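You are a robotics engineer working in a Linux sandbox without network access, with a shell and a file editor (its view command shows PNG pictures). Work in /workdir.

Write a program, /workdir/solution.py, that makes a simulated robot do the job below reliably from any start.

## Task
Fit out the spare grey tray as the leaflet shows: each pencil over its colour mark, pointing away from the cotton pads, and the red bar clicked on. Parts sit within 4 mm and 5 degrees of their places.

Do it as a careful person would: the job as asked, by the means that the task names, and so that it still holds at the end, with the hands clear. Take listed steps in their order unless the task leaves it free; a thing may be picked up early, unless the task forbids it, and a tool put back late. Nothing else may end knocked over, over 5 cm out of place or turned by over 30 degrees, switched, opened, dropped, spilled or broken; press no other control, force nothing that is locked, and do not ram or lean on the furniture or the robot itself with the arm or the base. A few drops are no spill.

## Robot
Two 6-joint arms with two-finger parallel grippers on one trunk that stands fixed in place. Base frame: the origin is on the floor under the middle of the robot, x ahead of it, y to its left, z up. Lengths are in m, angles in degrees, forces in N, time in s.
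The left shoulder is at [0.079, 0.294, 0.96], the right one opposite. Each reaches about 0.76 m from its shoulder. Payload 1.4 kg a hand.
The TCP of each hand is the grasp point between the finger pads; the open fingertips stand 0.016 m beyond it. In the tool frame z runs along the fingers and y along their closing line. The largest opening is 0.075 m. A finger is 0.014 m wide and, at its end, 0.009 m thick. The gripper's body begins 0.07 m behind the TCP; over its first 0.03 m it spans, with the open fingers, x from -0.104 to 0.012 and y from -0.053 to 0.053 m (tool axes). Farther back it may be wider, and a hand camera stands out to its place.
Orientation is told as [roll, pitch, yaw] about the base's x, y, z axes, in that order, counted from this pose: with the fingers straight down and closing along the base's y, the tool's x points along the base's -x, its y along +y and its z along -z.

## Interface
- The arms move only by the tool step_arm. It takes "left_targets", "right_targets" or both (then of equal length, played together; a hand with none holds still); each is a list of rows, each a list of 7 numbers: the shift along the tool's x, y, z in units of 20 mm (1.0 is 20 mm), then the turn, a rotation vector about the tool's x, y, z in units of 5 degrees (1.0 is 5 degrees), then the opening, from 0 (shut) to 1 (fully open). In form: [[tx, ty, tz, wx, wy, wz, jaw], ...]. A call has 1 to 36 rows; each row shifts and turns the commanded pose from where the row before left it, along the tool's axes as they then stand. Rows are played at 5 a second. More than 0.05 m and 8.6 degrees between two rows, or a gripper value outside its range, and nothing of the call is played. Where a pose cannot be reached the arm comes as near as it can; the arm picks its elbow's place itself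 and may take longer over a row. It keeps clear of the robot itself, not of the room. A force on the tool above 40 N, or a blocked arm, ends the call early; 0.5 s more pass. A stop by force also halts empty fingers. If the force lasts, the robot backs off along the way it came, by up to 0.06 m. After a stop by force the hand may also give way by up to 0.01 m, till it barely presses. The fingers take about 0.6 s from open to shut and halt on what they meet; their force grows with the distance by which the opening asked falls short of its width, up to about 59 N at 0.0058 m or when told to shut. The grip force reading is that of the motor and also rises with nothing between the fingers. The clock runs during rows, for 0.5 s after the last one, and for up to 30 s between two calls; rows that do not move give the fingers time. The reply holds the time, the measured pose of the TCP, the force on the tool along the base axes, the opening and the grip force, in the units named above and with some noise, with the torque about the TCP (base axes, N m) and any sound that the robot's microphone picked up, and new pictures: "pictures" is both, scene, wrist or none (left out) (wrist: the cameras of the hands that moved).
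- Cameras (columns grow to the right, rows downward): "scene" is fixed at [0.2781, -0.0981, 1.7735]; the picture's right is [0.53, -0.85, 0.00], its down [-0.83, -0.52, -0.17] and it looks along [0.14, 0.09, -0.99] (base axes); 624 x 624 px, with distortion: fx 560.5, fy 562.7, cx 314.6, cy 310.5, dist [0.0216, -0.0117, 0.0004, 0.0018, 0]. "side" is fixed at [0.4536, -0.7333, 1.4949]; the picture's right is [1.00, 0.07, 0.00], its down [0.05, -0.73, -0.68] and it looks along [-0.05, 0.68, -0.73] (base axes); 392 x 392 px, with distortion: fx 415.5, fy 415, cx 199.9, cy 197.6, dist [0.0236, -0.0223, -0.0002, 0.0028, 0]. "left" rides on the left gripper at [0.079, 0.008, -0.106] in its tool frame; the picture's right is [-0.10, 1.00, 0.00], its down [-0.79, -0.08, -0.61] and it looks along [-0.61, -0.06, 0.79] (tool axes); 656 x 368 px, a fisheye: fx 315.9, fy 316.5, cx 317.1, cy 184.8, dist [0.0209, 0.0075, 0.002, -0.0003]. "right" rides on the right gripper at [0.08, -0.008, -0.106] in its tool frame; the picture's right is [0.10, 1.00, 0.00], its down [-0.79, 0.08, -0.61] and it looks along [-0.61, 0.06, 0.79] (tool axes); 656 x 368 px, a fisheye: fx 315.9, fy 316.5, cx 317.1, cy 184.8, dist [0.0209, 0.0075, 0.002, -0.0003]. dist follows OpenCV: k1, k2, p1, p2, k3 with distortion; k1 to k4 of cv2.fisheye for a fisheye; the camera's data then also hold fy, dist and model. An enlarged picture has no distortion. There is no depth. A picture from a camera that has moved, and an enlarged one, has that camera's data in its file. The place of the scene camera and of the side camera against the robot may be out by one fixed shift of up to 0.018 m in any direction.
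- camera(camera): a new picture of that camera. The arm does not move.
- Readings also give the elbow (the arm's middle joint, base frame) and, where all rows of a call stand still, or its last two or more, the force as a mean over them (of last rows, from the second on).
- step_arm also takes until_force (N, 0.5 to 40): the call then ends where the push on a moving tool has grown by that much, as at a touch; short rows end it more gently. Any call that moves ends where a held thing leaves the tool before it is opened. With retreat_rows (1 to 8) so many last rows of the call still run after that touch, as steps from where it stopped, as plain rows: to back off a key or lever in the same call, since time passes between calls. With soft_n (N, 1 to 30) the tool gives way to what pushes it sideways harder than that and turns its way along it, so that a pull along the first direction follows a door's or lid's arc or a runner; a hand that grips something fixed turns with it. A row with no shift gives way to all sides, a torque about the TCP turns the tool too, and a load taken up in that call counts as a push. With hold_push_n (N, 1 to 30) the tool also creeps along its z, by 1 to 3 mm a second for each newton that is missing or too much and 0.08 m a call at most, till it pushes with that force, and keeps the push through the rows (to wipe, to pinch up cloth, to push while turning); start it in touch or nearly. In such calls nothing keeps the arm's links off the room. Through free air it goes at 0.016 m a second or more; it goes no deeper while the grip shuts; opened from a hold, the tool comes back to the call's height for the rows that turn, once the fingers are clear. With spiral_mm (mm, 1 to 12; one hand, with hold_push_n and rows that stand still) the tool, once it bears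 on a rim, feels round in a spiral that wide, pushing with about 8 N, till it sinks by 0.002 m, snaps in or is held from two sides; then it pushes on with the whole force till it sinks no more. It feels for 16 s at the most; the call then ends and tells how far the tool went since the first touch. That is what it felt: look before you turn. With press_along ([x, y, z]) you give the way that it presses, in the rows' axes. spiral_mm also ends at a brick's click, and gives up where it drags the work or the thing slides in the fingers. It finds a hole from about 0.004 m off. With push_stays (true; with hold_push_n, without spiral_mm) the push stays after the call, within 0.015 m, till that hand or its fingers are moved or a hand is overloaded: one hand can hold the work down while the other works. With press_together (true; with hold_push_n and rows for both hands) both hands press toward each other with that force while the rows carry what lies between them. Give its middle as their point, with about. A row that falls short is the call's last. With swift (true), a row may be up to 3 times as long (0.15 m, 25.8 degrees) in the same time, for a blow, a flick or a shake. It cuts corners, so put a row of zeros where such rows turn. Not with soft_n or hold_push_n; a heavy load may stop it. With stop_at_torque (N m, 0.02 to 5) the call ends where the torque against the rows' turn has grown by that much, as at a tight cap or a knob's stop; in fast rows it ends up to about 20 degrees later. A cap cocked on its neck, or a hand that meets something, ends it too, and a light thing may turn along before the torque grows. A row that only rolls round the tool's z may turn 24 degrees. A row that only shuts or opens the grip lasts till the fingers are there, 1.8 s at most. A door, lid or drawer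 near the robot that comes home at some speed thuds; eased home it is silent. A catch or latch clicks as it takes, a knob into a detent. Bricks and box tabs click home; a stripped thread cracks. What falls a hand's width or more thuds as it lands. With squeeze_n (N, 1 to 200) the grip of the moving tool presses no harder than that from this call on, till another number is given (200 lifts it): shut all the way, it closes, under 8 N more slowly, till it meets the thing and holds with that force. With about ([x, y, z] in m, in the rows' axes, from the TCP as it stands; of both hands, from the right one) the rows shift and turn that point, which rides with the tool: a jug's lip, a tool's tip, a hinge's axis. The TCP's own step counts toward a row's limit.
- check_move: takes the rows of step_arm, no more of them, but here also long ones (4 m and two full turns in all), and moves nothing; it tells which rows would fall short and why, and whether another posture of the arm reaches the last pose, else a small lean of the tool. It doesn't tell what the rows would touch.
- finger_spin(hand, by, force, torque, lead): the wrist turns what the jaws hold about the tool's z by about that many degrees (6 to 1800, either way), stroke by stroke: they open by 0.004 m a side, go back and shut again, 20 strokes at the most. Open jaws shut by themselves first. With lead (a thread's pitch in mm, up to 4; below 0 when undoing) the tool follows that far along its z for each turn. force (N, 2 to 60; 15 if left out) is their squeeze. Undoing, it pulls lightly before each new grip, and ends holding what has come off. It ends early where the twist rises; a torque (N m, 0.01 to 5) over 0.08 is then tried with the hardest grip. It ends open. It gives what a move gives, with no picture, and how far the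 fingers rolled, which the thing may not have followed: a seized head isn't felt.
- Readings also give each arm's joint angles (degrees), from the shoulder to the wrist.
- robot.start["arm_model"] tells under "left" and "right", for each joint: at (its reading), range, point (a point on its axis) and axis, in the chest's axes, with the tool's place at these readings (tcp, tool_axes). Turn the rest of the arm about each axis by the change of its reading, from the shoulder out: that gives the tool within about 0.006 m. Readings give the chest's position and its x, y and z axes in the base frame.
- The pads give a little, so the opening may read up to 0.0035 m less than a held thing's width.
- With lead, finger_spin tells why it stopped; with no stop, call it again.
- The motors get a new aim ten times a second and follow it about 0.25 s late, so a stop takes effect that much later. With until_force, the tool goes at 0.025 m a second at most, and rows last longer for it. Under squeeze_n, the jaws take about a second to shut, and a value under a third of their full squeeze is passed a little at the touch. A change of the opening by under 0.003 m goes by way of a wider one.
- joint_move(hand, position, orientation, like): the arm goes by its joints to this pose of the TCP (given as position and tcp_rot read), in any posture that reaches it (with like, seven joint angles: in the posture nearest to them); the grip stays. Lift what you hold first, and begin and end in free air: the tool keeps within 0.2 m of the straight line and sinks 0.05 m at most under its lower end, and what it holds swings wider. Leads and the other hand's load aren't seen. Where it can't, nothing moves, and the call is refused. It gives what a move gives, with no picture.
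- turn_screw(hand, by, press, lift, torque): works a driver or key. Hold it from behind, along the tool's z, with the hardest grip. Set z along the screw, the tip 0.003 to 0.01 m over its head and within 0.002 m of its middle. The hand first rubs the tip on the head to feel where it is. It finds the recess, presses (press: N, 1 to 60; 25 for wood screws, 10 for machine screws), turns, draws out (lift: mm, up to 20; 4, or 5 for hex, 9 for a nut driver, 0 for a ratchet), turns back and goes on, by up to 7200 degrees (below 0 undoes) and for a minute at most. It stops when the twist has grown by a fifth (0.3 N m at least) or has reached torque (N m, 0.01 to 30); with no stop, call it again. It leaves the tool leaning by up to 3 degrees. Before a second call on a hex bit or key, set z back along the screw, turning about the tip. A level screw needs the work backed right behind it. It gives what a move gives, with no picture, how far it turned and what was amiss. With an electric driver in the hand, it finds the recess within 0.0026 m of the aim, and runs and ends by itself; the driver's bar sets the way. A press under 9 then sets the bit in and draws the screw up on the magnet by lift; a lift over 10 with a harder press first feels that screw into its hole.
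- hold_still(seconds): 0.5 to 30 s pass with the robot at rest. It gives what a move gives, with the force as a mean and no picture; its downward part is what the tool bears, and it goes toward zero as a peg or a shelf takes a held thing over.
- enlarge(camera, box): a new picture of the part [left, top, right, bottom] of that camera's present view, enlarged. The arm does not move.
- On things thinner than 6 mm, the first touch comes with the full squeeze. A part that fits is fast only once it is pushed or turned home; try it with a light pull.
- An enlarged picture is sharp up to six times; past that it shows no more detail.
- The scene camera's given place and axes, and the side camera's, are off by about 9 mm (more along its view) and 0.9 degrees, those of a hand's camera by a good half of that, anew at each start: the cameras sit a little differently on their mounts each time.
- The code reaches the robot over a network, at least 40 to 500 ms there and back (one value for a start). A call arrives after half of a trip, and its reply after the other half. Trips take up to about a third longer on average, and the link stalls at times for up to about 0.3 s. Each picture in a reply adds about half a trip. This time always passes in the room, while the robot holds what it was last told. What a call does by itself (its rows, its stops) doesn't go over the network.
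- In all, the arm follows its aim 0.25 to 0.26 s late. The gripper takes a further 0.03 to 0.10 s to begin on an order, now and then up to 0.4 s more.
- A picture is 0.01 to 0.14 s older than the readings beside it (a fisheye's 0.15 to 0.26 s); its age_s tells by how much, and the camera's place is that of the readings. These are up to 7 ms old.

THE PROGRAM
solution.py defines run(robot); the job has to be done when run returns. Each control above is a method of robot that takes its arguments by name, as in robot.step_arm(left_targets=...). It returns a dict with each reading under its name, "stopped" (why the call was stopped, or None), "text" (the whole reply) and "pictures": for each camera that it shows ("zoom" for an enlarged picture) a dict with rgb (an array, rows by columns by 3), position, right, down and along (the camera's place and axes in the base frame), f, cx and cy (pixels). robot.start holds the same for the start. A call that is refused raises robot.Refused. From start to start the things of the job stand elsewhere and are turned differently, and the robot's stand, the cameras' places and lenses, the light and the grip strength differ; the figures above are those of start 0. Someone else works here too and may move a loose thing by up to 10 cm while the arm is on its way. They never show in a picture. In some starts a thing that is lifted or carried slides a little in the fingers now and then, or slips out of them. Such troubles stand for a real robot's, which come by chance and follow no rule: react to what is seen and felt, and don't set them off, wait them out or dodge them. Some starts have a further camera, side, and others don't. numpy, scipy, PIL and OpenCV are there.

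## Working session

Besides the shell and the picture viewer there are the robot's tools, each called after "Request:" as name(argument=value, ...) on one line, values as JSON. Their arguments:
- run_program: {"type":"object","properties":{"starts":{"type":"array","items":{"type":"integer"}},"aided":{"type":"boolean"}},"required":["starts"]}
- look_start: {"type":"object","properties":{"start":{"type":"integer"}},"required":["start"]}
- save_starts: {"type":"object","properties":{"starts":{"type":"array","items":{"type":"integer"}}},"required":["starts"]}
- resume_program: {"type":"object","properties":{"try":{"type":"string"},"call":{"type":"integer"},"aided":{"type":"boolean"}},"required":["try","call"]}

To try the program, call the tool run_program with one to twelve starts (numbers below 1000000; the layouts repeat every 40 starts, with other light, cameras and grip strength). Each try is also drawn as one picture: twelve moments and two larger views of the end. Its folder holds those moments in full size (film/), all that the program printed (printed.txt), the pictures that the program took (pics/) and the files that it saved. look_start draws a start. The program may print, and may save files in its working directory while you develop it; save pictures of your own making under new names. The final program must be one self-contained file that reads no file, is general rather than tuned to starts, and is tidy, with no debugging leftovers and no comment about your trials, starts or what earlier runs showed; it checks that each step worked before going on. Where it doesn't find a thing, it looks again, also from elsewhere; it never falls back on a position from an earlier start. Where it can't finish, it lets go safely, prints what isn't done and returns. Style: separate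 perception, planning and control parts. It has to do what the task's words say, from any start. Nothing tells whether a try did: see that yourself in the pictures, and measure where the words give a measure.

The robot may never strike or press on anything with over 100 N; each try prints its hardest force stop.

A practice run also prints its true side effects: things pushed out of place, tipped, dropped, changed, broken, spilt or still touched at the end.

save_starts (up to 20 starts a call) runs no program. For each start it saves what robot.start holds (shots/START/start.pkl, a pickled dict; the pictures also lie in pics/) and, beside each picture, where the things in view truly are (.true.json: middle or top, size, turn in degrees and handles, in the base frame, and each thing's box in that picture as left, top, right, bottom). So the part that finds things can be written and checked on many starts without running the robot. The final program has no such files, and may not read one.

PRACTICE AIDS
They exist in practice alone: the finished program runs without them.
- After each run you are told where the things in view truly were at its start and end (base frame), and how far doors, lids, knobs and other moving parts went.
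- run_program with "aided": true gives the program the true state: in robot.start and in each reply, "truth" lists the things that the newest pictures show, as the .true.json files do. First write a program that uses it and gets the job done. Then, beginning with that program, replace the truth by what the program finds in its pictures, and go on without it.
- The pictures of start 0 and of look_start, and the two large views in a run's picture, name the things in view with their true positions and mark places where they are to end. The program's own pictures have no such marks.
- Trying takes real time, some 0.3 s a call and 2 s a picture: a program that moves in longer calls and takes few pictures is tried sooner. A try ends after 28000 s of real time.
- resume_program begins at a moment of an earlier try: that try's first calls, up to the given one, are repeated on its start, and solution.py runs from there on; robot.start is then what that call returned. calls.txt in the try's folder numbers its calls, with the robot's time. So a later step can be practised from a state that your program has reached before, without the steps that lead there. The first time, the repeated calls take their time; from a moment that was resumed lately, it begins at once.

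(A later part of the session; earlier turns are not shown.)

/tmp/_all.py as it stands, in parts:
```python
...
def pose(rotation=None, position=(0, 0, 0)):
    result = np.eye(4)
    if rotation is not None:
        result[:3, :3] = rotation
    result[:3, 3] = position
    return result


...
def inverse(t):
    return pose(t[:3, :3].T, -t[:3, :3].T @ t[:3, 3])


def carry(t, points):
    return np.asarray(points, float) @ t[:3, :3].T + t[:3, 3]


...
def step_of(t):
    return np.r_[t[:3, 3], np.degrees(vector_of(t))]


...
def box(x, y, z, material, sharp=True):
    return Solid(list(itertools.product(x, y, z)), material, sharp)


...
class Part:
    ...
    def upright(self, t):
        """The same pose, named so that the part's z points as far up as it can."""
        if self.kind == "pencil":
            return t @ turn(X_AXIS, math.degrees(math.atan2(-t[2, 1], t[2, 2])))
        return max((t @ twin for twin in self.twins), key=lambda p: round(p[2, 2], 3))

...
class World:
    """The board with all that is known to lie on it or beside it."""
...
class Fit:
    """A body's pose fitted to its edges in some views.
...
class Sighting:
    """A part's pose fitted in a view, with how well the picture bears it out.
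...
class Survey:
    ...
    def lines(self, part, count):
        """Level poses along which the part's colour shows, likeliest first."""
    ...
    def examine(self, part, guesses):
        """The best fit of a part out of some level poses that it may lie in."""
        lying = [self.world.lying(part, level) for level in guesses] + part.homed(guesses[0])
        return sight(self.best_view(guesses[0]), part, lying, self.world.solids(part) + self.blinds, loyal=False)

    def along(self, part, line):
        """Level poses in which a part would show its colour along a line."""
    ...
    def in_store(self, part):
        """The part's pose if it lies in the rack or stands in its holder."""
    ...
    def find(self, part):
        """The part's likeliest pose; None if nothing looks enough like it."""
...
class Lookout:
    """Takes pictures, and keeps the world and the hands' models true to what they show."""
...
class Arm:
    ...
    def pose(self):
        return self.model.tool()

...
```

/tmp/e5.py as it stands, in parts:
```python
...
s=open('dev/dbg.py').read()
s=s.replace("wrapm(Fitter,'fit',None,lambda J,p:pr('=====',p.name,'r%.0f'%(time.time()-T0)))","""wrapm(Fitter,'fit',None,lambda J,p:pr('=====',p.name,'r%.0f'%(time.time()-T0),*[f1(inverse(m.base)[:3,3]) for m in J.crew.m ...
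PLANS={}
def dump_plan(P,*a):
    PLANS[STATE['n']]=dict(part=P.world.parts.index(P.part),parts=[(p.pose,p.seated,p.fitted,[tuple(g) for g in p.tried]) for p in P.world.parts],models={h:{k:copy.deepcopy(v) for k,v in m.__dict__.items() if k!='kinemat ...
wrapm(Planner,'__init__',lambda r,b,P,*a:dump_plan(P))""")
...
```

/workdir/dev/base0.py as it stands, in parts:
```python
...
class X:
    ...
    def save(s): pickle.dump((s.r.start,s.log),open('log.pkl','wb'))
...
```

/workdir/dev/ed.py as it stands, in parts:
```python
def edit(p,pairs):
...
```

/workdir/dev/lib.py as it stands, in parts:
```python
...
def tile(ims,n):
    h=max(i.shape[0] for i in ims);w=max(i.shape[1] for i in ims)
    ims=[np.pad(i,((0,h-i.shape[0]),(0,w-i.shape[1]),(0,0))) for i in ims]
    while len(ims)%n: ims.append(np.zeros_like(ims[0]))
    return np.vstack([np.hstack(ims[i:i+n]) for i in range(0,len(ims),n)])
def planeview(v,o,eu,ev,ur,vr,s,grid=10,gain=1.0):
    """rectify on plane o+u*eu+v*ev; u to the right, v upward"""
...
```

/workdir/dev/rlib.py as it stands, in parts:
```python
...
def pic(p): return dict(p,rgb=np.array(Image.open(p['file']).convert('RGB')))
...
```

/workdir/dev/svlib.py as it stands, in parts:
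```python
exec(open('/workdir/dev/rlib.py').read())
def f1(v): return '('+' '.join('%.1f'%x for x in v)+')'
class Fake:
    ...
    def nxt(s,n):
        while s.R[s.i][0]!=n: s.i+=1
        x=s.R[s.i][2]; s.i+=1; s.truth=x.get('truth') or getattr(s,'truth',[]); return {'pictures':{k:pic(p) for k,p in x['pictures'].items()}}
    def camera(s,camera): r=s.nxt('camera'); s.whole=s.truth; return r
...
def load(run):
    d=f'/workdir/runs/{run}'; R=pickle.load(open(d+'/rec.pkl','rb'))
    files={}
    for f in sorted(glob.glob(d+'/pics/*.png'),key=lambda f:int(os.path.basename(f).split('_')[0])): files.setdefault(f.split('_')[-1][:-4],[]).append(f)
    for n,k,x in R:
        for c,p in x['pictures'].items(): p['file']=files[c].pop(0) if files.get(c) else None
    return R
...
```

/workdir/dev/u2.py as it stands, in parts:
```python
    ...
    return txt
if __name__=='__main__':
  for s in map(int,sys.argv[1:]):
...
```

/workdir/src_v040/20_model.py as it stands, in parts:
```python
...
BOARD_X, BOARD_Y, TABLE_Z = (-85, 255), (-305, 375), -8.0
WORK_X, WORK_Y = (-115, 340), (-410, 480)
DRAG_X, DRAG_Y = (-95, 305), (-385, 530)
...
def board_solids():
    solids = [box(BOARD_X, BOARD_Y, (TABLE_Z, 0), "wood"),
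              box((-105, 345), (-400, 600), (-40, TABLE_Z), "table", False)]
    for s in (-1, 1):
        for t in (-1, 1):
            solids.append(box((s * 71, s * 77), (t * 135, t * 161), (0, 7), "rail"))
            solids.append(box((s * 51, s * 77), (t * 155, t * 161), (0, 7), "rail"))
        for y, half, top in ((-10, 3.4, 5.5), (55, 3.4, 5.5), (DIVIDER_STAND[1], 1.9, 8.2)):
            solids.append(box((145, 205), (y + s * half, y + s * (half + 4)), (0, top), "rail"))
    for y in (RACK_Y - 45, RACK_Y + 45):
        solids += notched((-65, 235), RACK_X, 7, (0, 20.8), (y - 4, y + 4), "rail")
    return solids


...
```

```bash
cd /workdir && cut -c1-170 runs/040_start106/out.txt | sed -n '175,250p'
```

```text
[197 706] survey scene False
[198 706] survey side False
[201 716]  look r 0.98 238  (-0.1 0.5 0.0) open 74.6
[201 716]   track second pencil rest sh 0.75 n 12 g -0.41 d (-7.6 9.5 5.3 -89.8 -5.2 -1.9) FAILED  
[203 723]  look r 0.89 468  (-1.2 1.7 -0.4) open 74.6
[203 723]   track second pencil rest sh 0.84 n 16 g -0.37 d (-0.2 -12.5 1.1 -0.1 -0.2 -0.5) FAILED WIDE 
[208 745]  look l 0.90 618  (0.2 -1.4 1.3) open 74.7
[208 745]   track second pencil rest sh 0.58 n 14 g -0.37 d (-9.7 -4.7 -7.0 89.9 -3.3 2.5) FAILED WIDE 
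[210 753]  look l 0.83 760  (0.1 -1.0 -0.8) open 74.7
[210 753]   track second pencil rest sh 0.78 n 7 g -0.01 d (4.0 -4.0 1.2 -0.1 1.2 -0.6) FAILED WIDE 
[215 773]  look r 0.80 664  (-0.9 0.2 -0.5) open 74.6
[215 773]   track second pencil rest sh 0.91 n 21 g 0.04 d (-14.4 7.7 0.6 0.2 1.2 -7.3)  WIDE 
[217 783]  look r 0.87 529  (0.4 -1.6 -0.7) open 74.6
[219 789]  look r 0.83 455  (0.7 1.2 0.2) open 74.6
[219 789]   track second pencil rest sh 0.45 n 22 g -0.24 d (-6.5 3.1 4.1 -0.1 -1.1 -1.9) FAILED WIDE 
[219 789]   track second pencil rest sh 0.76 n 13 g -0.01 d (0.1 -0.0 -0.4 -0.0 -0.1 0.0)   
[219 789]   STUDY second pencil rest True (62.7 -59.3 23.0 70.2 69.3 71.6) 
[219 789]   plan 15.9 r tip(29.0 -8.4 0.0) z(-1.7 -9.8 0.0) w17.6 open 34 swing (-0.0 -0.0 -0.0)
[221 826]  look r 0.87 354  (0.4 -0.3 1.0) open 74.6
[221 826]   track second pencil rest sh 0.24 n 4 g -0.50 d (-16.1 -14.6 2.1 -0.0 0.6 -1.8) FAILED WIDE 
[223 837]  look r 0.87 535  (-0.4 -0.1 -1.6) open 74.6
[225 842]  look r 0.83 464  (-0.0 0.8 0.2) open 74.6
[225 842]   track second pencil rest sh 0.51 n 19 g -0.32 d (28.9 3.8 4.3 -0.1 -1.3 -2.9) FAILED WIDE 
[225 842]   track second pencil rest sh 0.86 n 18 g -0.00 d (-0.0 -0.0 -0.2 -0.0 0.1 -0.0)   
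[225 842]   STUDY second pencil rest True (62.4 -59.3 23.0 70.1 69.4 71.7) 
[225 842]   plan 16.3 r tip(29.0 -6.0 0.0) z(-1.7 -9.8 0.0) w17.6 open 34 swing (-0.0 -0.0 0.0)
[227 879]  look r 0.87 347  (0.0 -0.3 0.2) open 74.6
[227 879]   track second pencil rest sh 0.22 n 17 g -0.42 d (-30.8 -4.3 3.0 -0.0 -0.6 -12.6) FAILED WIDE 
[227 879]   plan 16.3 r tip(29.0 -6.0 0.0) z(-1.7 -9.8 0.0) w17.6 open 34 swing (-0.0 -0.0 0.0)
[228 912]    jaw 33.6 -> 37.6 0.1 (-0.5 -0.1 -0.0)
[230 915]    creep (-1.2 0.4 -0.1 0.0 0.2 0.1) F (0.2 -0.4 1.1)
[231 918]    jaw 0.0 -> 2.4 25.0 (4.6 1.0 -2.0)
[231 918] PRINT second pencil rest: the fingers have not shut on it
[231 918]   free_hands
[232 920]    jaw 7.4 -> 9.0 0.1 (0.2 0.1 0.2)
[233 921]    creep (-0.3 -0.1 -1.3 0.0 0.0 0.0) F (1.4 1.2 -1.2)
[235 924] ===== second pencil rest r2216 (337.7 14.2 748.9) (353.1 14.7 748.9)
[235 924]   SEARCH second pencil rest
[238 933] survey scene False
[239 933] survey side False
[242 943]  look r 0.95 234  (1.0 0.3 0.5) open 74.5
[242 943]   track second pencil rest sh 0.26 n 6 g -0.62 d (-10.9 2.1 7.8 90.0 -3.1 4.3) FAILED  
[244 950]  look r 0.85 451  (0.3 1.3 2.9) open 74.5
[244 950]   track second pencil rest sh 0.83 n 15 g -0.36 d (0.0 -12.6 1.1 -0.1 0.2 0.7) FAILED WIDE 
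[249 974]  look l 0.90 616  (1.1 0.0 0.8) open 74.7
[249 974]   track second pencil rest sh 0.55 n 18 g -0.31 d (-11.2 -4.4 -2.4 89.6 0.0 -3.4) FAILED WIDE 
[251 983]  look l 0.83 790  (1.5 -0.1 -0.5) open 74.7
[251 983]   track second pencil rest sh 0.71 n 20 g -0.08 d (31.1 0.5 -0.7 -0.1 -18.0 2.4)  WIDE 
[253 997]  look l 0.82 492  (-0.2 -0.1 0.1) open 74.7
[255 1002]  look l 0.81 806  (1.2 -1.2 0.4) open 74.7
[255 1002]   track second pencil rest sh 0.44 n 24 g -0.49 d (-6.8 -2.2 7.0 0.0 11.7 -0.9) FAILED WIDE 
[255 1002]   track second pencil rest sh 0.86 n 24 g 0.30 d (2.3 -0.8 -0.0 0.0 -0.1 0.3)   
[255 1002]   STUDY second pencil rest True (-2.2 151.1 12.2 174.8 0.4 2.9) 
[255 1002]   plan 18.7 l tip(31.0 0.0 4.4) z(0.0 0.0 10.0) w6.0 open 22 swing (-0.0 0.0 0.0)
[257 1035]  look l 0.84 701  (-0.6 0.9 -0.1) open 74.7
[257 1035]   track second pencil rest sh 0.96 n 55 g -0.20 d (0.1 0.0 0.0 -0.2 0.0 -0.2)   
[257 1035]   plan 18.2 l tip(31.0 0.0 5.7) z(0.0 0.0 10.0) w6.0 open 22 swing (-0.0 0.0 0.0)
[258 1070]    jaw 22.0 -> 23.8 0.0 (0.1 1.1 -0.8)
[260 1073]    creep (-1.7 1.5 -0.3 0.3 0.4 -0.0) F (0.0 -0.8 0.4)
[261 1074]    creep (-0.2 1.3 -0.8 0.3 0.0 0.0) F (0.0 0.1 -0.6)
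[262 1076]    jaw 0.0 -> 2.6 24.6 (1.1 0.3 0.7)
[263 1077]    creep (0.5 0.7 -2.0 0.3 0.0 0.1) F (0.4 -1.4 -2.6)
[264 1079]   HANDOVER (61.9 -39.6 94.0 89.0 -15.7 -15.7) r tip(-15.5 0.0 -5.7) z(0.0 0.0 -10.0) w6.0
[266 1088]  look l 0.18 31 UNFIXED MULTI (-0.5 0.3 -2.5) open 2.6
[268 1098]  look l 0.44 351 UNFIXED MULTI (1.7 1.9 -0.7) open 2.6
[270 1106]  look l 0.30 108 UNFIXED MULTI (2.9 -3.0 0.2) open 2.6
[272 1113]  look l 0.25 133 UNFIXED MULTI (1.8 1.7 -1.8) open 2.6
[272 1113] PRINT second pencil rest: the board does not show where it should
[272 1113]   free_hands
[273 1119]   lower (115.0 175.0 -4.1 -127.3 127.3 -0.0)
[275 1123]    creep (-14.5 3.2 1.5 0.3 3.9 2.6) F (-2.2 -0.9 2.0)
[276 1124]    creep (-13.8 3.8 -0.0 0.2 3.6 2.6) F (2.1 -3.6 1.3)
[277 1126]    creep (-13.1 3.3 1.0 0.3 3.5 2.1) F (-2.0 0.2 1.2)
[278 1128]    creep (-14.3 4.1 9.2 0.3 3.7 2.4) F (0.0 -0.8 7.4)
[279 1129]    jaw 14.0 -> 13.8 0.3 (-1.9 1.5 -0.3)
[280 1131]    creep (1.2 0.0 1.0 -0.4 -0.1 0.3) F (-0.9 -0.7 -1.8)
```

```bash
cd /workdir && cat dev/err3.py; cut -c1-150 runs/040_start88/out.txt | awk -F'[][ ]' '($2>=1 && $2<=11) || ($2>=80 && $2<=125)' | head -70
```

```text
# subset job; pretend once that the bar has popped off
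_let_go=Fitter.let_go; DONE=set()
def let_go(J,arm,put):
    p=arm.part
    _let_go(J,arm,put)
    if p.kind=='bar' and put.final and not DONE: DONE.add(1); arm.heard+='pop'; pr('  ERR fake pop')
Fitter.let_go=let_go
def close(J):
    P=J.world.parts; bar=P[-1]
    if bar.tried and bar.pose is None: J.scout.search(bar)
    J.complete(P[1:4]+[P[7],P[10]]); J.fitter.fit(bar)
Job.close=close
[11 10] survey scene (258.4 2.7 744.7 -0.5 0.7 -0.8)
[11 10]   located first pencil rest (-62.8 452.3 -5.0 -70.9 -66.8 66.8) False
[11 10]   located second pencil rest (290.4 41.7 0.9 -0.2 -0.2 108.6) False
[11 10]   located cotton pads None False
[11 10]   located green eraser (189.4 -119.7 7.3 0.6 -0.0 68.7) False
[11 10]   located pink eraser (12.7 -352.1 -0.7 -0.9 -0.5 16.4) False
[11 10]   located red bar (160.0 -285.0 9.7 -0.3 -2.0 68.3) False
[83 192]  look l 0.82 336  (-0.3 0.8 -0.5) open 75.4
[83 192]   in_place divider sh 1.00 n 60 g -0.11 d (0.4 1.0 0.0 -0.1 -0.1 0.1)   
[83 192]   SEEN divider True (0.4 1.0 0.0 -0.1 -0.1 0.1) 
[83 192] ===== first pencil rest r336 (253.7 4.5 748.2) (261.8 0.9 738.9)
[83 192]   plan 22.9 l tip(29.0 0.1 -0.0) z(-1.7 9.8 -0.0) w17.6 open 39 swing (7.0 -15.0 0.9)
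[85 229]  look l 0.00 0 UNFIXED (-0.1 -0.2 -0.2) open 75.4
[85 229]   track first pencil rest sh 0.00 n 0 g -0.82 d (0.0 0.0 0.0 0.0 0.0 0.0) FAILED WIDE 
[87 241]  look l 0.85 448  (-0.6 -1.8 -1.3) open 75.4
[89 247]  look l 0.79 33  (-0.2 -0.1 -0.2) open 75.4
[89 247]   track first pencil rest sh 1.00 n 12 g 0.48 d (-0.3 -0.0 0.3 0.0 0.5 0.0)  WIDE 
[89 247]   STUDY first pencil rest True (-110.0 365.2 -5.0 -69.3 -69.2 69.3) 
[89 247]   plan None
[89 247] PRINT first pencil rest: no hand can take it where it lies
[89 247]   free_hands
[89 247] ===== first pencil rest r670 (253.1 5.7 748.2) (261.8 0.9 738.9)
[89 247]   SEARCH first pencil rest
[98 280] survey scene (258.4 2.7 744.7 -0.5 0.7 -0.8)
[98 280]   located first pencil rest (-63.2 452.3 -5.0 -70.9 -66.8 66.8) False
[101 295]  look l 0.81 435  (0.3 -1.5 -0.8) open 75.4
[103 299]  look l 0.69 27  (-0.2 -0.1 -0.2) open 75.4
[103 299]   track first pencil rest sh 1.00 n 12 g 0.39 d (0.8 -0.0 0.3 0.0 0.4 0.0) UNSURE WIDE 
[103 299]   STUDY first pencil rest True (-108.5 379.4 -5.0 -69.0 -69.7 69.7) 
[103 299]   plan None
[103 299] PRINT first pencil rest: no hand can take it where it lies
[103 299]   free_hands
[103 299] ===== first pencil rest r792 (253.2 6.4 748.7) (261.8 0.9 738.9)
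[103 299]   SEARCH first pencil rest
[112 328] survey scene (258.4 2.7 744.7 -0.5 0.7 -0.8)
[112 328]   located first pencil rest (236.0 -173.2 8.7 -0.3 -0.1 97.5) False
[115 342]  look r 0.90 87  (-1.4 3.3 -0.2) open 74.9
[117 348]  look r 0.88 260  (0.3 -2.3 -0.2) open 74.9
[117 348]   track first pencil rest sh 1.00 n 52 g 0.23 d (0.4 -0.3 -0.0 -0.4 -0.2 0.0)   
[117 348]   STUDY first pencil rest True (236.2 -172.9 9.4 -1.0 -1.4 97.5) 
[117 348]   plan 2.4 r tip(4.0 0.0 -4.3) z(3.4 -0.0 -9.4) w6.0 open 22 swing (-0.0 0.0 0.0)
[119 358]  look r 0.83 128  (1.4 -2.0 -0.9) open 74.9
[119 358]   track first pencil rest sh 0.99 n 177 g 0.57 d (-0.2 1.0 0.1 -0.1 -0.0 0.2)   
[119 358]   plan 2.5 r tip(4.0 0.0 -4.3) z(3.4 -0.0 -9.4) w6.0 open 22 swing (-0.0 0.0 -0.0)
[120 363]    jaw 22.0 -> 22.3 0.1 (-0.1 0.0 -0.6)
[122 366]    creep (-0.4 0.5 0.0 -0.0 -0.2 0.2) F (-2.7 0.3 -0.4)
[123 368]    jaw 0.0 -> 5.5 24.6 (1.7 0.2 -0.1)
[124 369]    creep (-1.5 0.1 -2.5 0.1 0.3 0.1) F (-0.4 0.4 -0.8)
```

```bash
cd /workdir && for s in 95 98; do echo "## $s"; grep -n -B16 "eraser: it does not sit" runs/040_start$s/out.txt | cut -d'[' -f2- | cut -c1-120; done
```

```text
## 95
367 900]    creep (-0.4 -0.9 -0.6 -0.0 0.2 -0.1) F (-4.9 -1.9 0.1)
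368 902]    jaw 0.0 -> 24.4 21.4 (1.7 0.4 2.1)
369 904]    creep (-1.5 -0.3 -2.9 -0.1 0.4 0.0) F (0.9 0.3 -1.6)
372 912]  look r 0.90 1194  (0.6 -0.7 -1.2) open 23.8
372 912]   in_hand green eraser sh 0.88 n 28 g 0.68 d (-0.6 -0.1 -0.5 0.1 -0.1 0.1)   
372 912]   nest (0.0 0.0 0.0 0.0 0.0 0.0)
374 916]  look r 0.87 1057  (0.4 0.8 -0.2) open 23.8
374 916]   in_hand green eraser sh 0.86 n 30 g 0.66 d (-0.0 -0.1 -0.1 0.1 0.0 0.2)   
375 918]    creep (0.7 -0.1 3.2 -0.0 -0.2 -0.0) F (-0.6 -1.1 2.0)
376 919]    jaw 31.4 -> 31.6 0.1 (0.1 0.1 0.4)
377 921]    creep (1.0 0.9 1.9 0.1 -0.1 0.0) F (1.6 1.6 -0.6)
380 925]  look r 0.91 1045  (0.2 0.2 0.6) open 74.8
380 925]   in_place green eraser sh 0.95 n 18 g 0.89 d (1.0 0.0 0.2 3.5 0.1 -1.2)   
382 932]  look r 0.83 533  (-1.0 -0.4 -0.0) open 74.8
382 932]   in_place green eraser sh 0.97 n 37 g 0.73 d (-0.8 0.6 1.8 7.4 0.2 1.2)   
382 932]   SEEN green eraser False (0.2 0.5 2.0 10.9 0.2 0.0) 
382 932] PRINT green eraser: it does not sit in its place
--
394 974]    creep (-0.4 0.2 -0.6 0.3 0.1 -0.0) F (-1.3 1.9 0.7)
395 976]    jaw 0.0 -> 24.0 22.3 (0.0 0.3 -0.5)
396 978]    creep (-0.6 0.2 -0.4 0.2 0.2 -0.0) F (0.9 0.0 -1.3)
399 982]  look l 0.87 1100  (-1.5 0.5 -1.7) open 24.0
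399 982]   in_hand green eraser sh 0.76 n 28 g 0.66 d (0.1 -0.1 -0.2 0.1 -0.3 0.0)   
399 982]   nest (0.0 0.0 2.5 0.0 0.0 0.0)
401 985]  look l 0.85 1002  (-0.3 0.2 0.0) open 24.0
401 985]   in_hand green eraser sh 0.85 n 17 g 0.64 d (-0.0 0.1 -0.2 0.1 0.1 -0.1)   
402 987]    creep (-1.1 0.5 0.6 0.3 0.3 -0.0) F (-0.8 -0.1 1.1)
403 988]    jaw 31.0 -> 30.9 0.1 (-0.2 -0.2 0.2)
404 990]    creep (1.1 -1.1 0.4 -0.1 -0.1 0.0) F (-0.4 -1.5 -0.8)
407 994]  look l 0.90 1069  (0.5 -0.4 0.8) open 74.9
407 994]   in_place green eraser sh 0.88 n 36 g 0.86 d (-0.2 -0.5 0.0 6.2 0.4 -0.5)   
409 1001]  look l 0.90 557  (-1.5 -0.4 0.1) open 74.9
409 1001]   in_place green eraser sh 0.95 n 35 g 0.67 d (-0.7 0.6 1.5 5.9 0.1 0.1)   
409 1001]   SEEN green eraser False (-0.9 -0.0 1.6 12.1 0.5 -0.4) 
409 1001] PRINT green eraser: it does not sit in its place
## 98
366 768]  look r 0.87 991  (-0.3 -1.1 -0.0) open 23.1
366 768]   in_hand pink eraser sh 1.00 n 37 g 0.72 d (0.5 0.0 0.2 0.1 0.2 0.0)   
366 768]   nest (0.0 0.0 0.0 0.0 0.0 0.0)
368 770]  look r 0.87 926  (1.2 0.0 -0.3) open 23.1
368 770]   in_hand pink eraser sh 1.00 n 26 g 0.66 d (-0.4 0.0 0.1 0.1 0.5 -0.1)   
369 772]    creep (-0.8 -1.6 -0.7 -0.4 -0.0 0.1) F (1.7 2.0 -0.6)
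370 773]    creep (-1.4 -1.0 -0.2 -0.3 0.3 0.1) F (-3.0 -3.4 0.0)
371 774]    creep (0.7 1.3 -0.7 0.3 -0.3 0.1) F (-1.0 -1.7 -0.4)
372 775]    creep (-0.8 -0.9 0.9 -0.3 0.1 0.1) F (-0.1 0.7 1.8)
373 776]    jaw 30.6 -> 30.8 0.1 (-1.2 -1.8 0.2)
374 778]    creep (0.6 -0.3 0.6 -0.2 0.1 -0.1) F (-0.2 -0.2 -0.8)
377 781]  look r 0.87 1019  (1.9 -0.3 1.1) open 74.6
377 781]   in_place pink eraser sh 1.00 n 31 g 0.96 d (-2.2 -2.1 0.0 1.6 2.3 0.1)   
379 787]  look r 0.90 527  (0.0 -2.3 -0.8) open 74.6
379 787]   in_place pink eraser sh 1.00 n 22 g 0.87 d (-0.1 -0.7 0.0 0.3 -2.2 -0.0)   
379 787]   SEEN pink eraser False (-2.3 -2.7 0.0 2.0 0.0 0.1) 
379 787] PRINT pink eraser: it does not sit in its place
```

```bash
cd /workdir && cat dev/svlib.py; cat > dev/u4.py <<'EOF'
exec(open('/workdir/dev/rlib.py').read())
class Fake:
    def __init__(s,R,first=0):
        s.start=R[0][2]; s.it=iter([x for n,k,x in R[first:] if n in('camera','enlarge')])
    def camera(s,**k): x=next(s.it); return {'pictures':{c:pic(p) for c,p in x['pictures'].items()}}
    enlarge=camera
def survey(run,first=0):
    R=load(run.replace('s','_start')); W=World(); L=Lookout(Fake(R,first),W); return W,L,L.survey('scene')
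if __name__=='__main__':
    ims=[]
    for run in sys.argv[1:]:
        W,L,S=survey(run); v=S.views[-1]; print(run,step_of(L.board))
        b=carry(inverse(L.board),(0,0,740))
        ims.append(planeview(v,(b[0],b[1],-8),(0,-1,0),(1,0,0),(-700,600),(60,800),0.8,grid=100,gain=1.2))
    save('a',tile(ims,1))
EOF
python dev/u4.py 040s88 040s93
```

```text
exec(open('/workdir/dev/rlib.py').read())
def f1(v): return '('+' '.join('%.1f'%x for x in v)+')'
class Fake:
    def __init__(s,R,i): s.R,s.i=R,i; s.start=R[0][2]
    def nxt(s,n):
        while s.R[s.i][0]!=n: s.i+=1
        x=s.R[s.i][2]; s.i+=1; s.truth=x.get('truth') or getattr(s,'truth',[]); return {'pictures':{k:pic(p) for k,p in x['pictures'].items()}}
    def camera(s,camera): r=s.nxt('camera'); s.whole=s.truth; return r
    def enlarge(s,**k): return s.nxt('enlarge')
def load(run):
    d=f'/workdir/runs/{run}'; R=pickle.load(open(d+'/rec.pkl','rb'))
    files={}
    for f in sorted(glob.glob(d+'/pics/*.png'),key=lambda f:int(os.path.basename(f).split('_')[0])): files.setdefault(f.split('_')[-1][:-4],[]).append(f)
    for n,k,x in R:
        for c,p in x['pictures'].items(): p['file']=files[c].pop(0) if files.get(c) else None
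    return R
def survey_of(run,i=1,cam='scene'):
    R=load(run.replace('s','_start')); F=Fake(R,i); W=World(); L=Lookout(F,W); S=L.survey(cam)
    T=F.whole; O=np.r_[[t for n,k,x in R[i:] for t in x.get('truth') or [] if t['name']=='spare grey tray'][0]['centre'][:2],.748]*1000
    return L,W,S,[dict(t,at=np.array(t['centre'])*1000-O) for t in T]
040s88 [258.42   2.74 744.71  -0.47   0.65  -0.75]
040s93 [ 291.2  -104.96  738.04   -0.57   -0.12    0.05]
```

View /workdir/v/a.png

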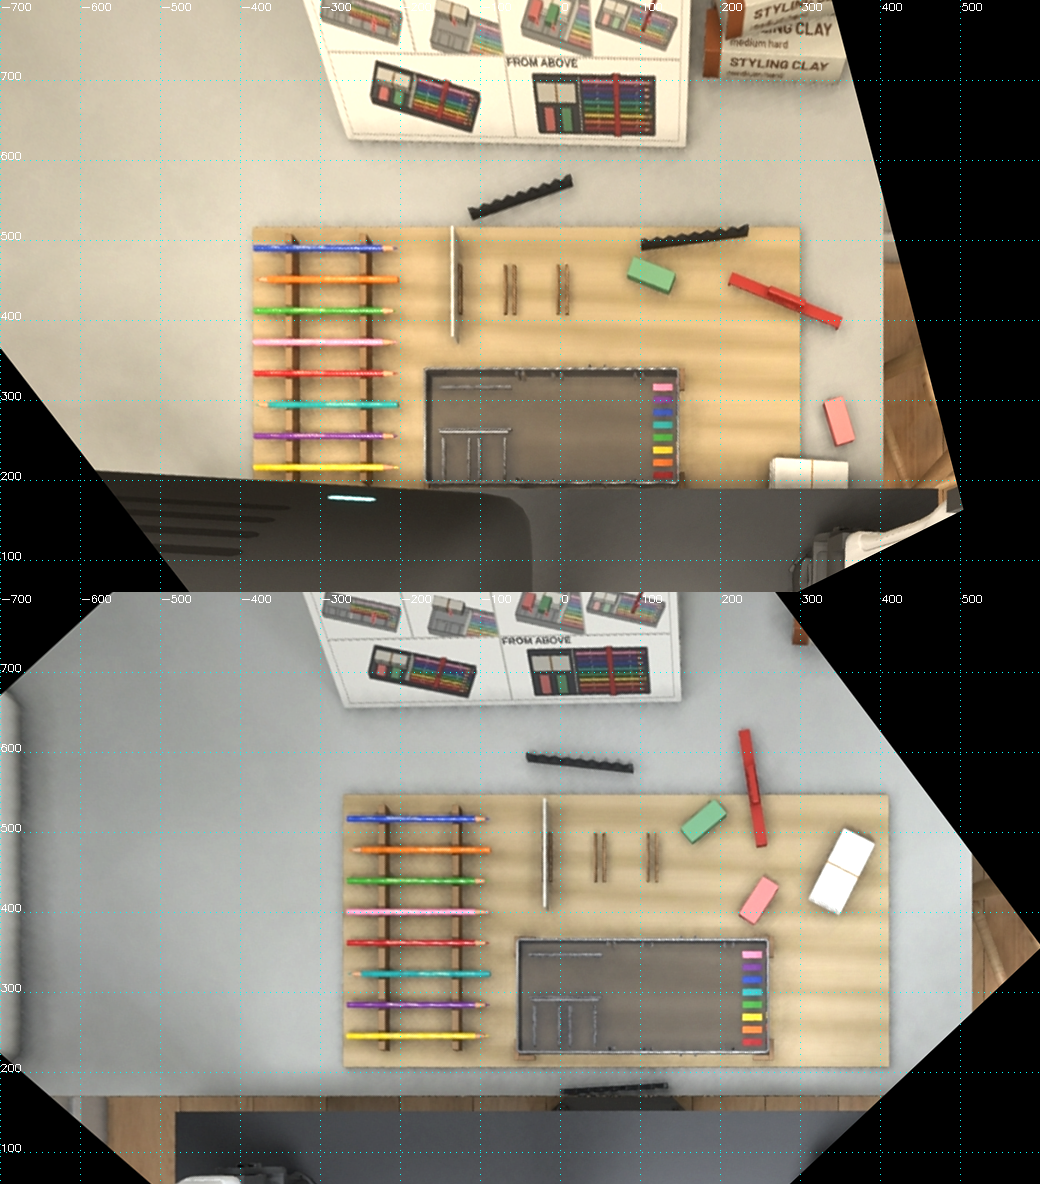

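```bash
cd /workdir && cat > /tmp/e5.py <<'EOF'
exec(open('dev/ed.py').read())
edit('src/20_model.py',[('WORK_X, WORK_Y = (-115, 340), (-410, 480)','WORK_X, WORK_Y = (-135, 340), (-410, 480)'),
('box((-105, 345), (-400, 600), (-40, TABLE_Z), "table", False)','box((-120, 345), (-400, 600), (-40, TABLE_Z), "table", False)')])
EOF
python /tmp/e5.py; cat > dev/u5.py <<'EOF'
exec(open('/workdir/dev/u4.py').read().split("if __name__")[0])
def f1(v): return '('+' '.join('%.0f'%x for x in v)+')'
_S=Sighting.__init__;_F=Fit.__init__;LAST={}
def fi(s,*a,**k): _F(s,*a,**k); LAST['f']=s
def si(s,*a,**k): _S(s,*a,**k); s.count=LAST['f'].count; s.missed=LAST['f'].missed
Fit.__init__=fi; Sighting.__init__=si
for run in sys.argv[1:]:
    W,L,S=survey(run); print(run)
    for p in reversed(W.parts):
        g=S.in_store(p)
        if g is None:
            txt=[]
            for line in S.lines(p,3):
                s=S.examine(p,S.along(p,line)); txt.append('%s z%.0f sh%.2f n%d g%.2f'%(f1(s.pose[:2,3]),s.pose[2,3],s.share,s.count,s.mean_gain))
            g=S.find(p); print('  ',p.name[:8],' | '.join(txt),'=>',g and f1(g.pose[:3,3]))
        p.pose=g and p.upright(g.pose)
EOF
python dev/u5.py 040s88 040s93 040s82 > /tmp/a.txt & python dev/u5.py 040s90 040s85 040s106 > /tmp/b.txt; wait; cat /tmp/a.txt /tmp/b.txt
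```

```text
040s88
   red bar (160 -285) z10 sh1.00 n104 g0.86 | (68 286) z26 sh0.59 n66 g-0.17 | (121 -349) z-1 sh0.09 n8 g-0.43 => (160 -285 10)
   pink era (13 -352) z-1 sh1.00 n74 g0.93 => (13 -352 -1)
   green er (189 -120) z7 sh0.77 n49 g0.82 => (189 -120 7)
   cotton p (-52 -312) z11 sh0.18 n14 g0.34 | (-22 -297) z12 sh0.08 n8 g-0.25 => None
   second p (290 42) z1 sh1.00 n71 g0.82 | (-65 421) z-0 sh0.92 n11 g0.37 | (236 -173) z9 sh1.00 n80 g0.31 => (290 42 1)
   first pe (-65 421) z-0 sh0.92 n11 g0.37 | (236 -173) z9 sh1.00 n80 g0.31 | (-0 150) z26 sh0.57 n27 g-0.20 => (-65 421 -0)
040s93
   red bar (261 -135) z9 sh1.00 n124 g0.90 | (62 281) z23 sh0.45 n38 g-0.11 | (187 -160) z5 sh0.08 n7 g-0.41 => (261 -135 9)
   pink era (120 -142) z7 sh0.98 n63 g0.94 => (120 -142 7)
   green er (218 -74) z7 sh0.98 n64 g0.89 => (218 -74 7)
   cotton p (155 -244) z12 sh0.79 n82 g0.85 => (155 -244 12)
   second p (-111 37) z1 sh0.98 n99 g0.67 | (293 80) z1 sh1.00 n70 g0.78 | (-97 -31) z6 sh0.12 n9 g-0.25 => (-111 37 1)
   first pe (293 80) z1 sh1.00 n70 g0.78 | (-120 26) z4 sh0.18 n2 g0.20 | (312 144) z-5 sh0.08 n7 g-0.42 => (293 80 1)
040s82
   red bar (169 -36) z11 sh1.00 n129 g0.76 | (69 282) z23 sh0.64 n81 g-0.11 | (245 -46) z9 sh0.45 n56 g0.05 => (169 -36 11)
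   pink era (19 -352) z-1 sh0.98 n52 g0.96 => (19 -352 -1)
   green er (34 -195) z7 sh0.89 n39 g0.85 => (34 -195 7)
   cotton p (182 -279) z12 sh0.68 n75 g0.80 => (182 -279 12)
   second p (274 82) z-5 sh0.84 n72 g0.88 | (-87 -145) z1 sh0.64 n68 g-0.70 | (240 -163) z9 sh1.00 n98 g0.65 => (274 82 -5)
   first pe (-87 -145) z1 sh0.64 n68 g-0.70 | (240 -163) z9 sh1.00 n98 g0.65 | (-93 -292) z1 sh0.15 n16 g-0.65 => (240 -163 9)
040s90
   red bar (288 8) z3 sh1.00 n106 g0.89 | (292 -72) z-3 sh0.08 n6 g-0.33 | (255 77) z4 sh0.08 n6 g-0.43 => (288 8 3)
   pink era (94 -344) z-1 sh0.98 n54 g0.92 => (94 -344 -1)
   green er (11 -371) z-1 sh0.93 n52 g0.90 => (11 -371 -1)
   cotton p (-60 -243) z12 sh0.80 n94 g0.75 => (-60 -243 12)
   second p (181 -218) z9 sh1.00 n66 g0.33 | (168 -123) z9 sh0.97 n69 g0.39 | (66 -84) z28 sh0.74 n29 g-0.12 => (181 -218 9)
   first pe (168 -123) z9 sh0.97 n69 g0.39 | (66 -84) z28 sh0.74 n29 g-0.12 | (66 -5) z27 sh0.64 n27 g-0.12 => (168 -123 9)
040s85
   red bar (235 -115) z10 sh1.00 n75 g0.91 | (69 281) z23 sh0.62 n65 g-0.08 | (162 -144) z5 sh0.06 n5 g-0.40 => (235 -115 10)
   pink era (109 -221) z7 sh0.97 n56 g0.93 => (109 -221 7)
   green er (95 -313) z3 sh0.97 n56 g0.85 => (95 -313 3)
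   cotton p (-55 -259) z12 sh0.64 n67 g0.83 => (-55 -259 12)
   second p (305 186) z-1 sh1.00 n63 g0.75 | (-129 25) z-5 sh1.00 n63 g0.26 | (181 -41) z9 sh1.00 n162 g0.54 => (317 176 -5)
   first pe (-129 25) z-5 sh1.00 n63 g0.26 | (181 -41) z9 sh1.00 n162 g0.54 | (-144 -37) z1 sh1.00 n3 g0.14 => (-129 25 -5)
040s106
   red bar (173 -90) z11 sh0.87 n82 g0.89 | (68 279) z25 sh0.58 n72 g-0.19 | (95 -101) z7 sh0.21 n12 g-0.21 => (173 -90 11)
   pink era (157 -172) z7 sh0.98 n48 g0.87 => (157 -172 7)
   green er (182 -245) z7 sh1.00 n47 g0.79 => (182 -245 7)
   cotton p (-50 -294) z12 sh0.69 n79 g0.68 => (-50 -294 12)
   second p (291 10) z1 sh1.00 n57 g0.82 | (277 80) z-6 sh0.19 n11 g-0.05 | (299 79) z1 sh0.08 n5 g-0.36 => (291 10 1)
   first pe (263 139) z1 sh1.00 n42 g0.46 | (-54 104) z29 sh0.21 n14 g-0.34 | (253 214) z3 sh0.10 n6 g-0.54 => (263 139 1)
```

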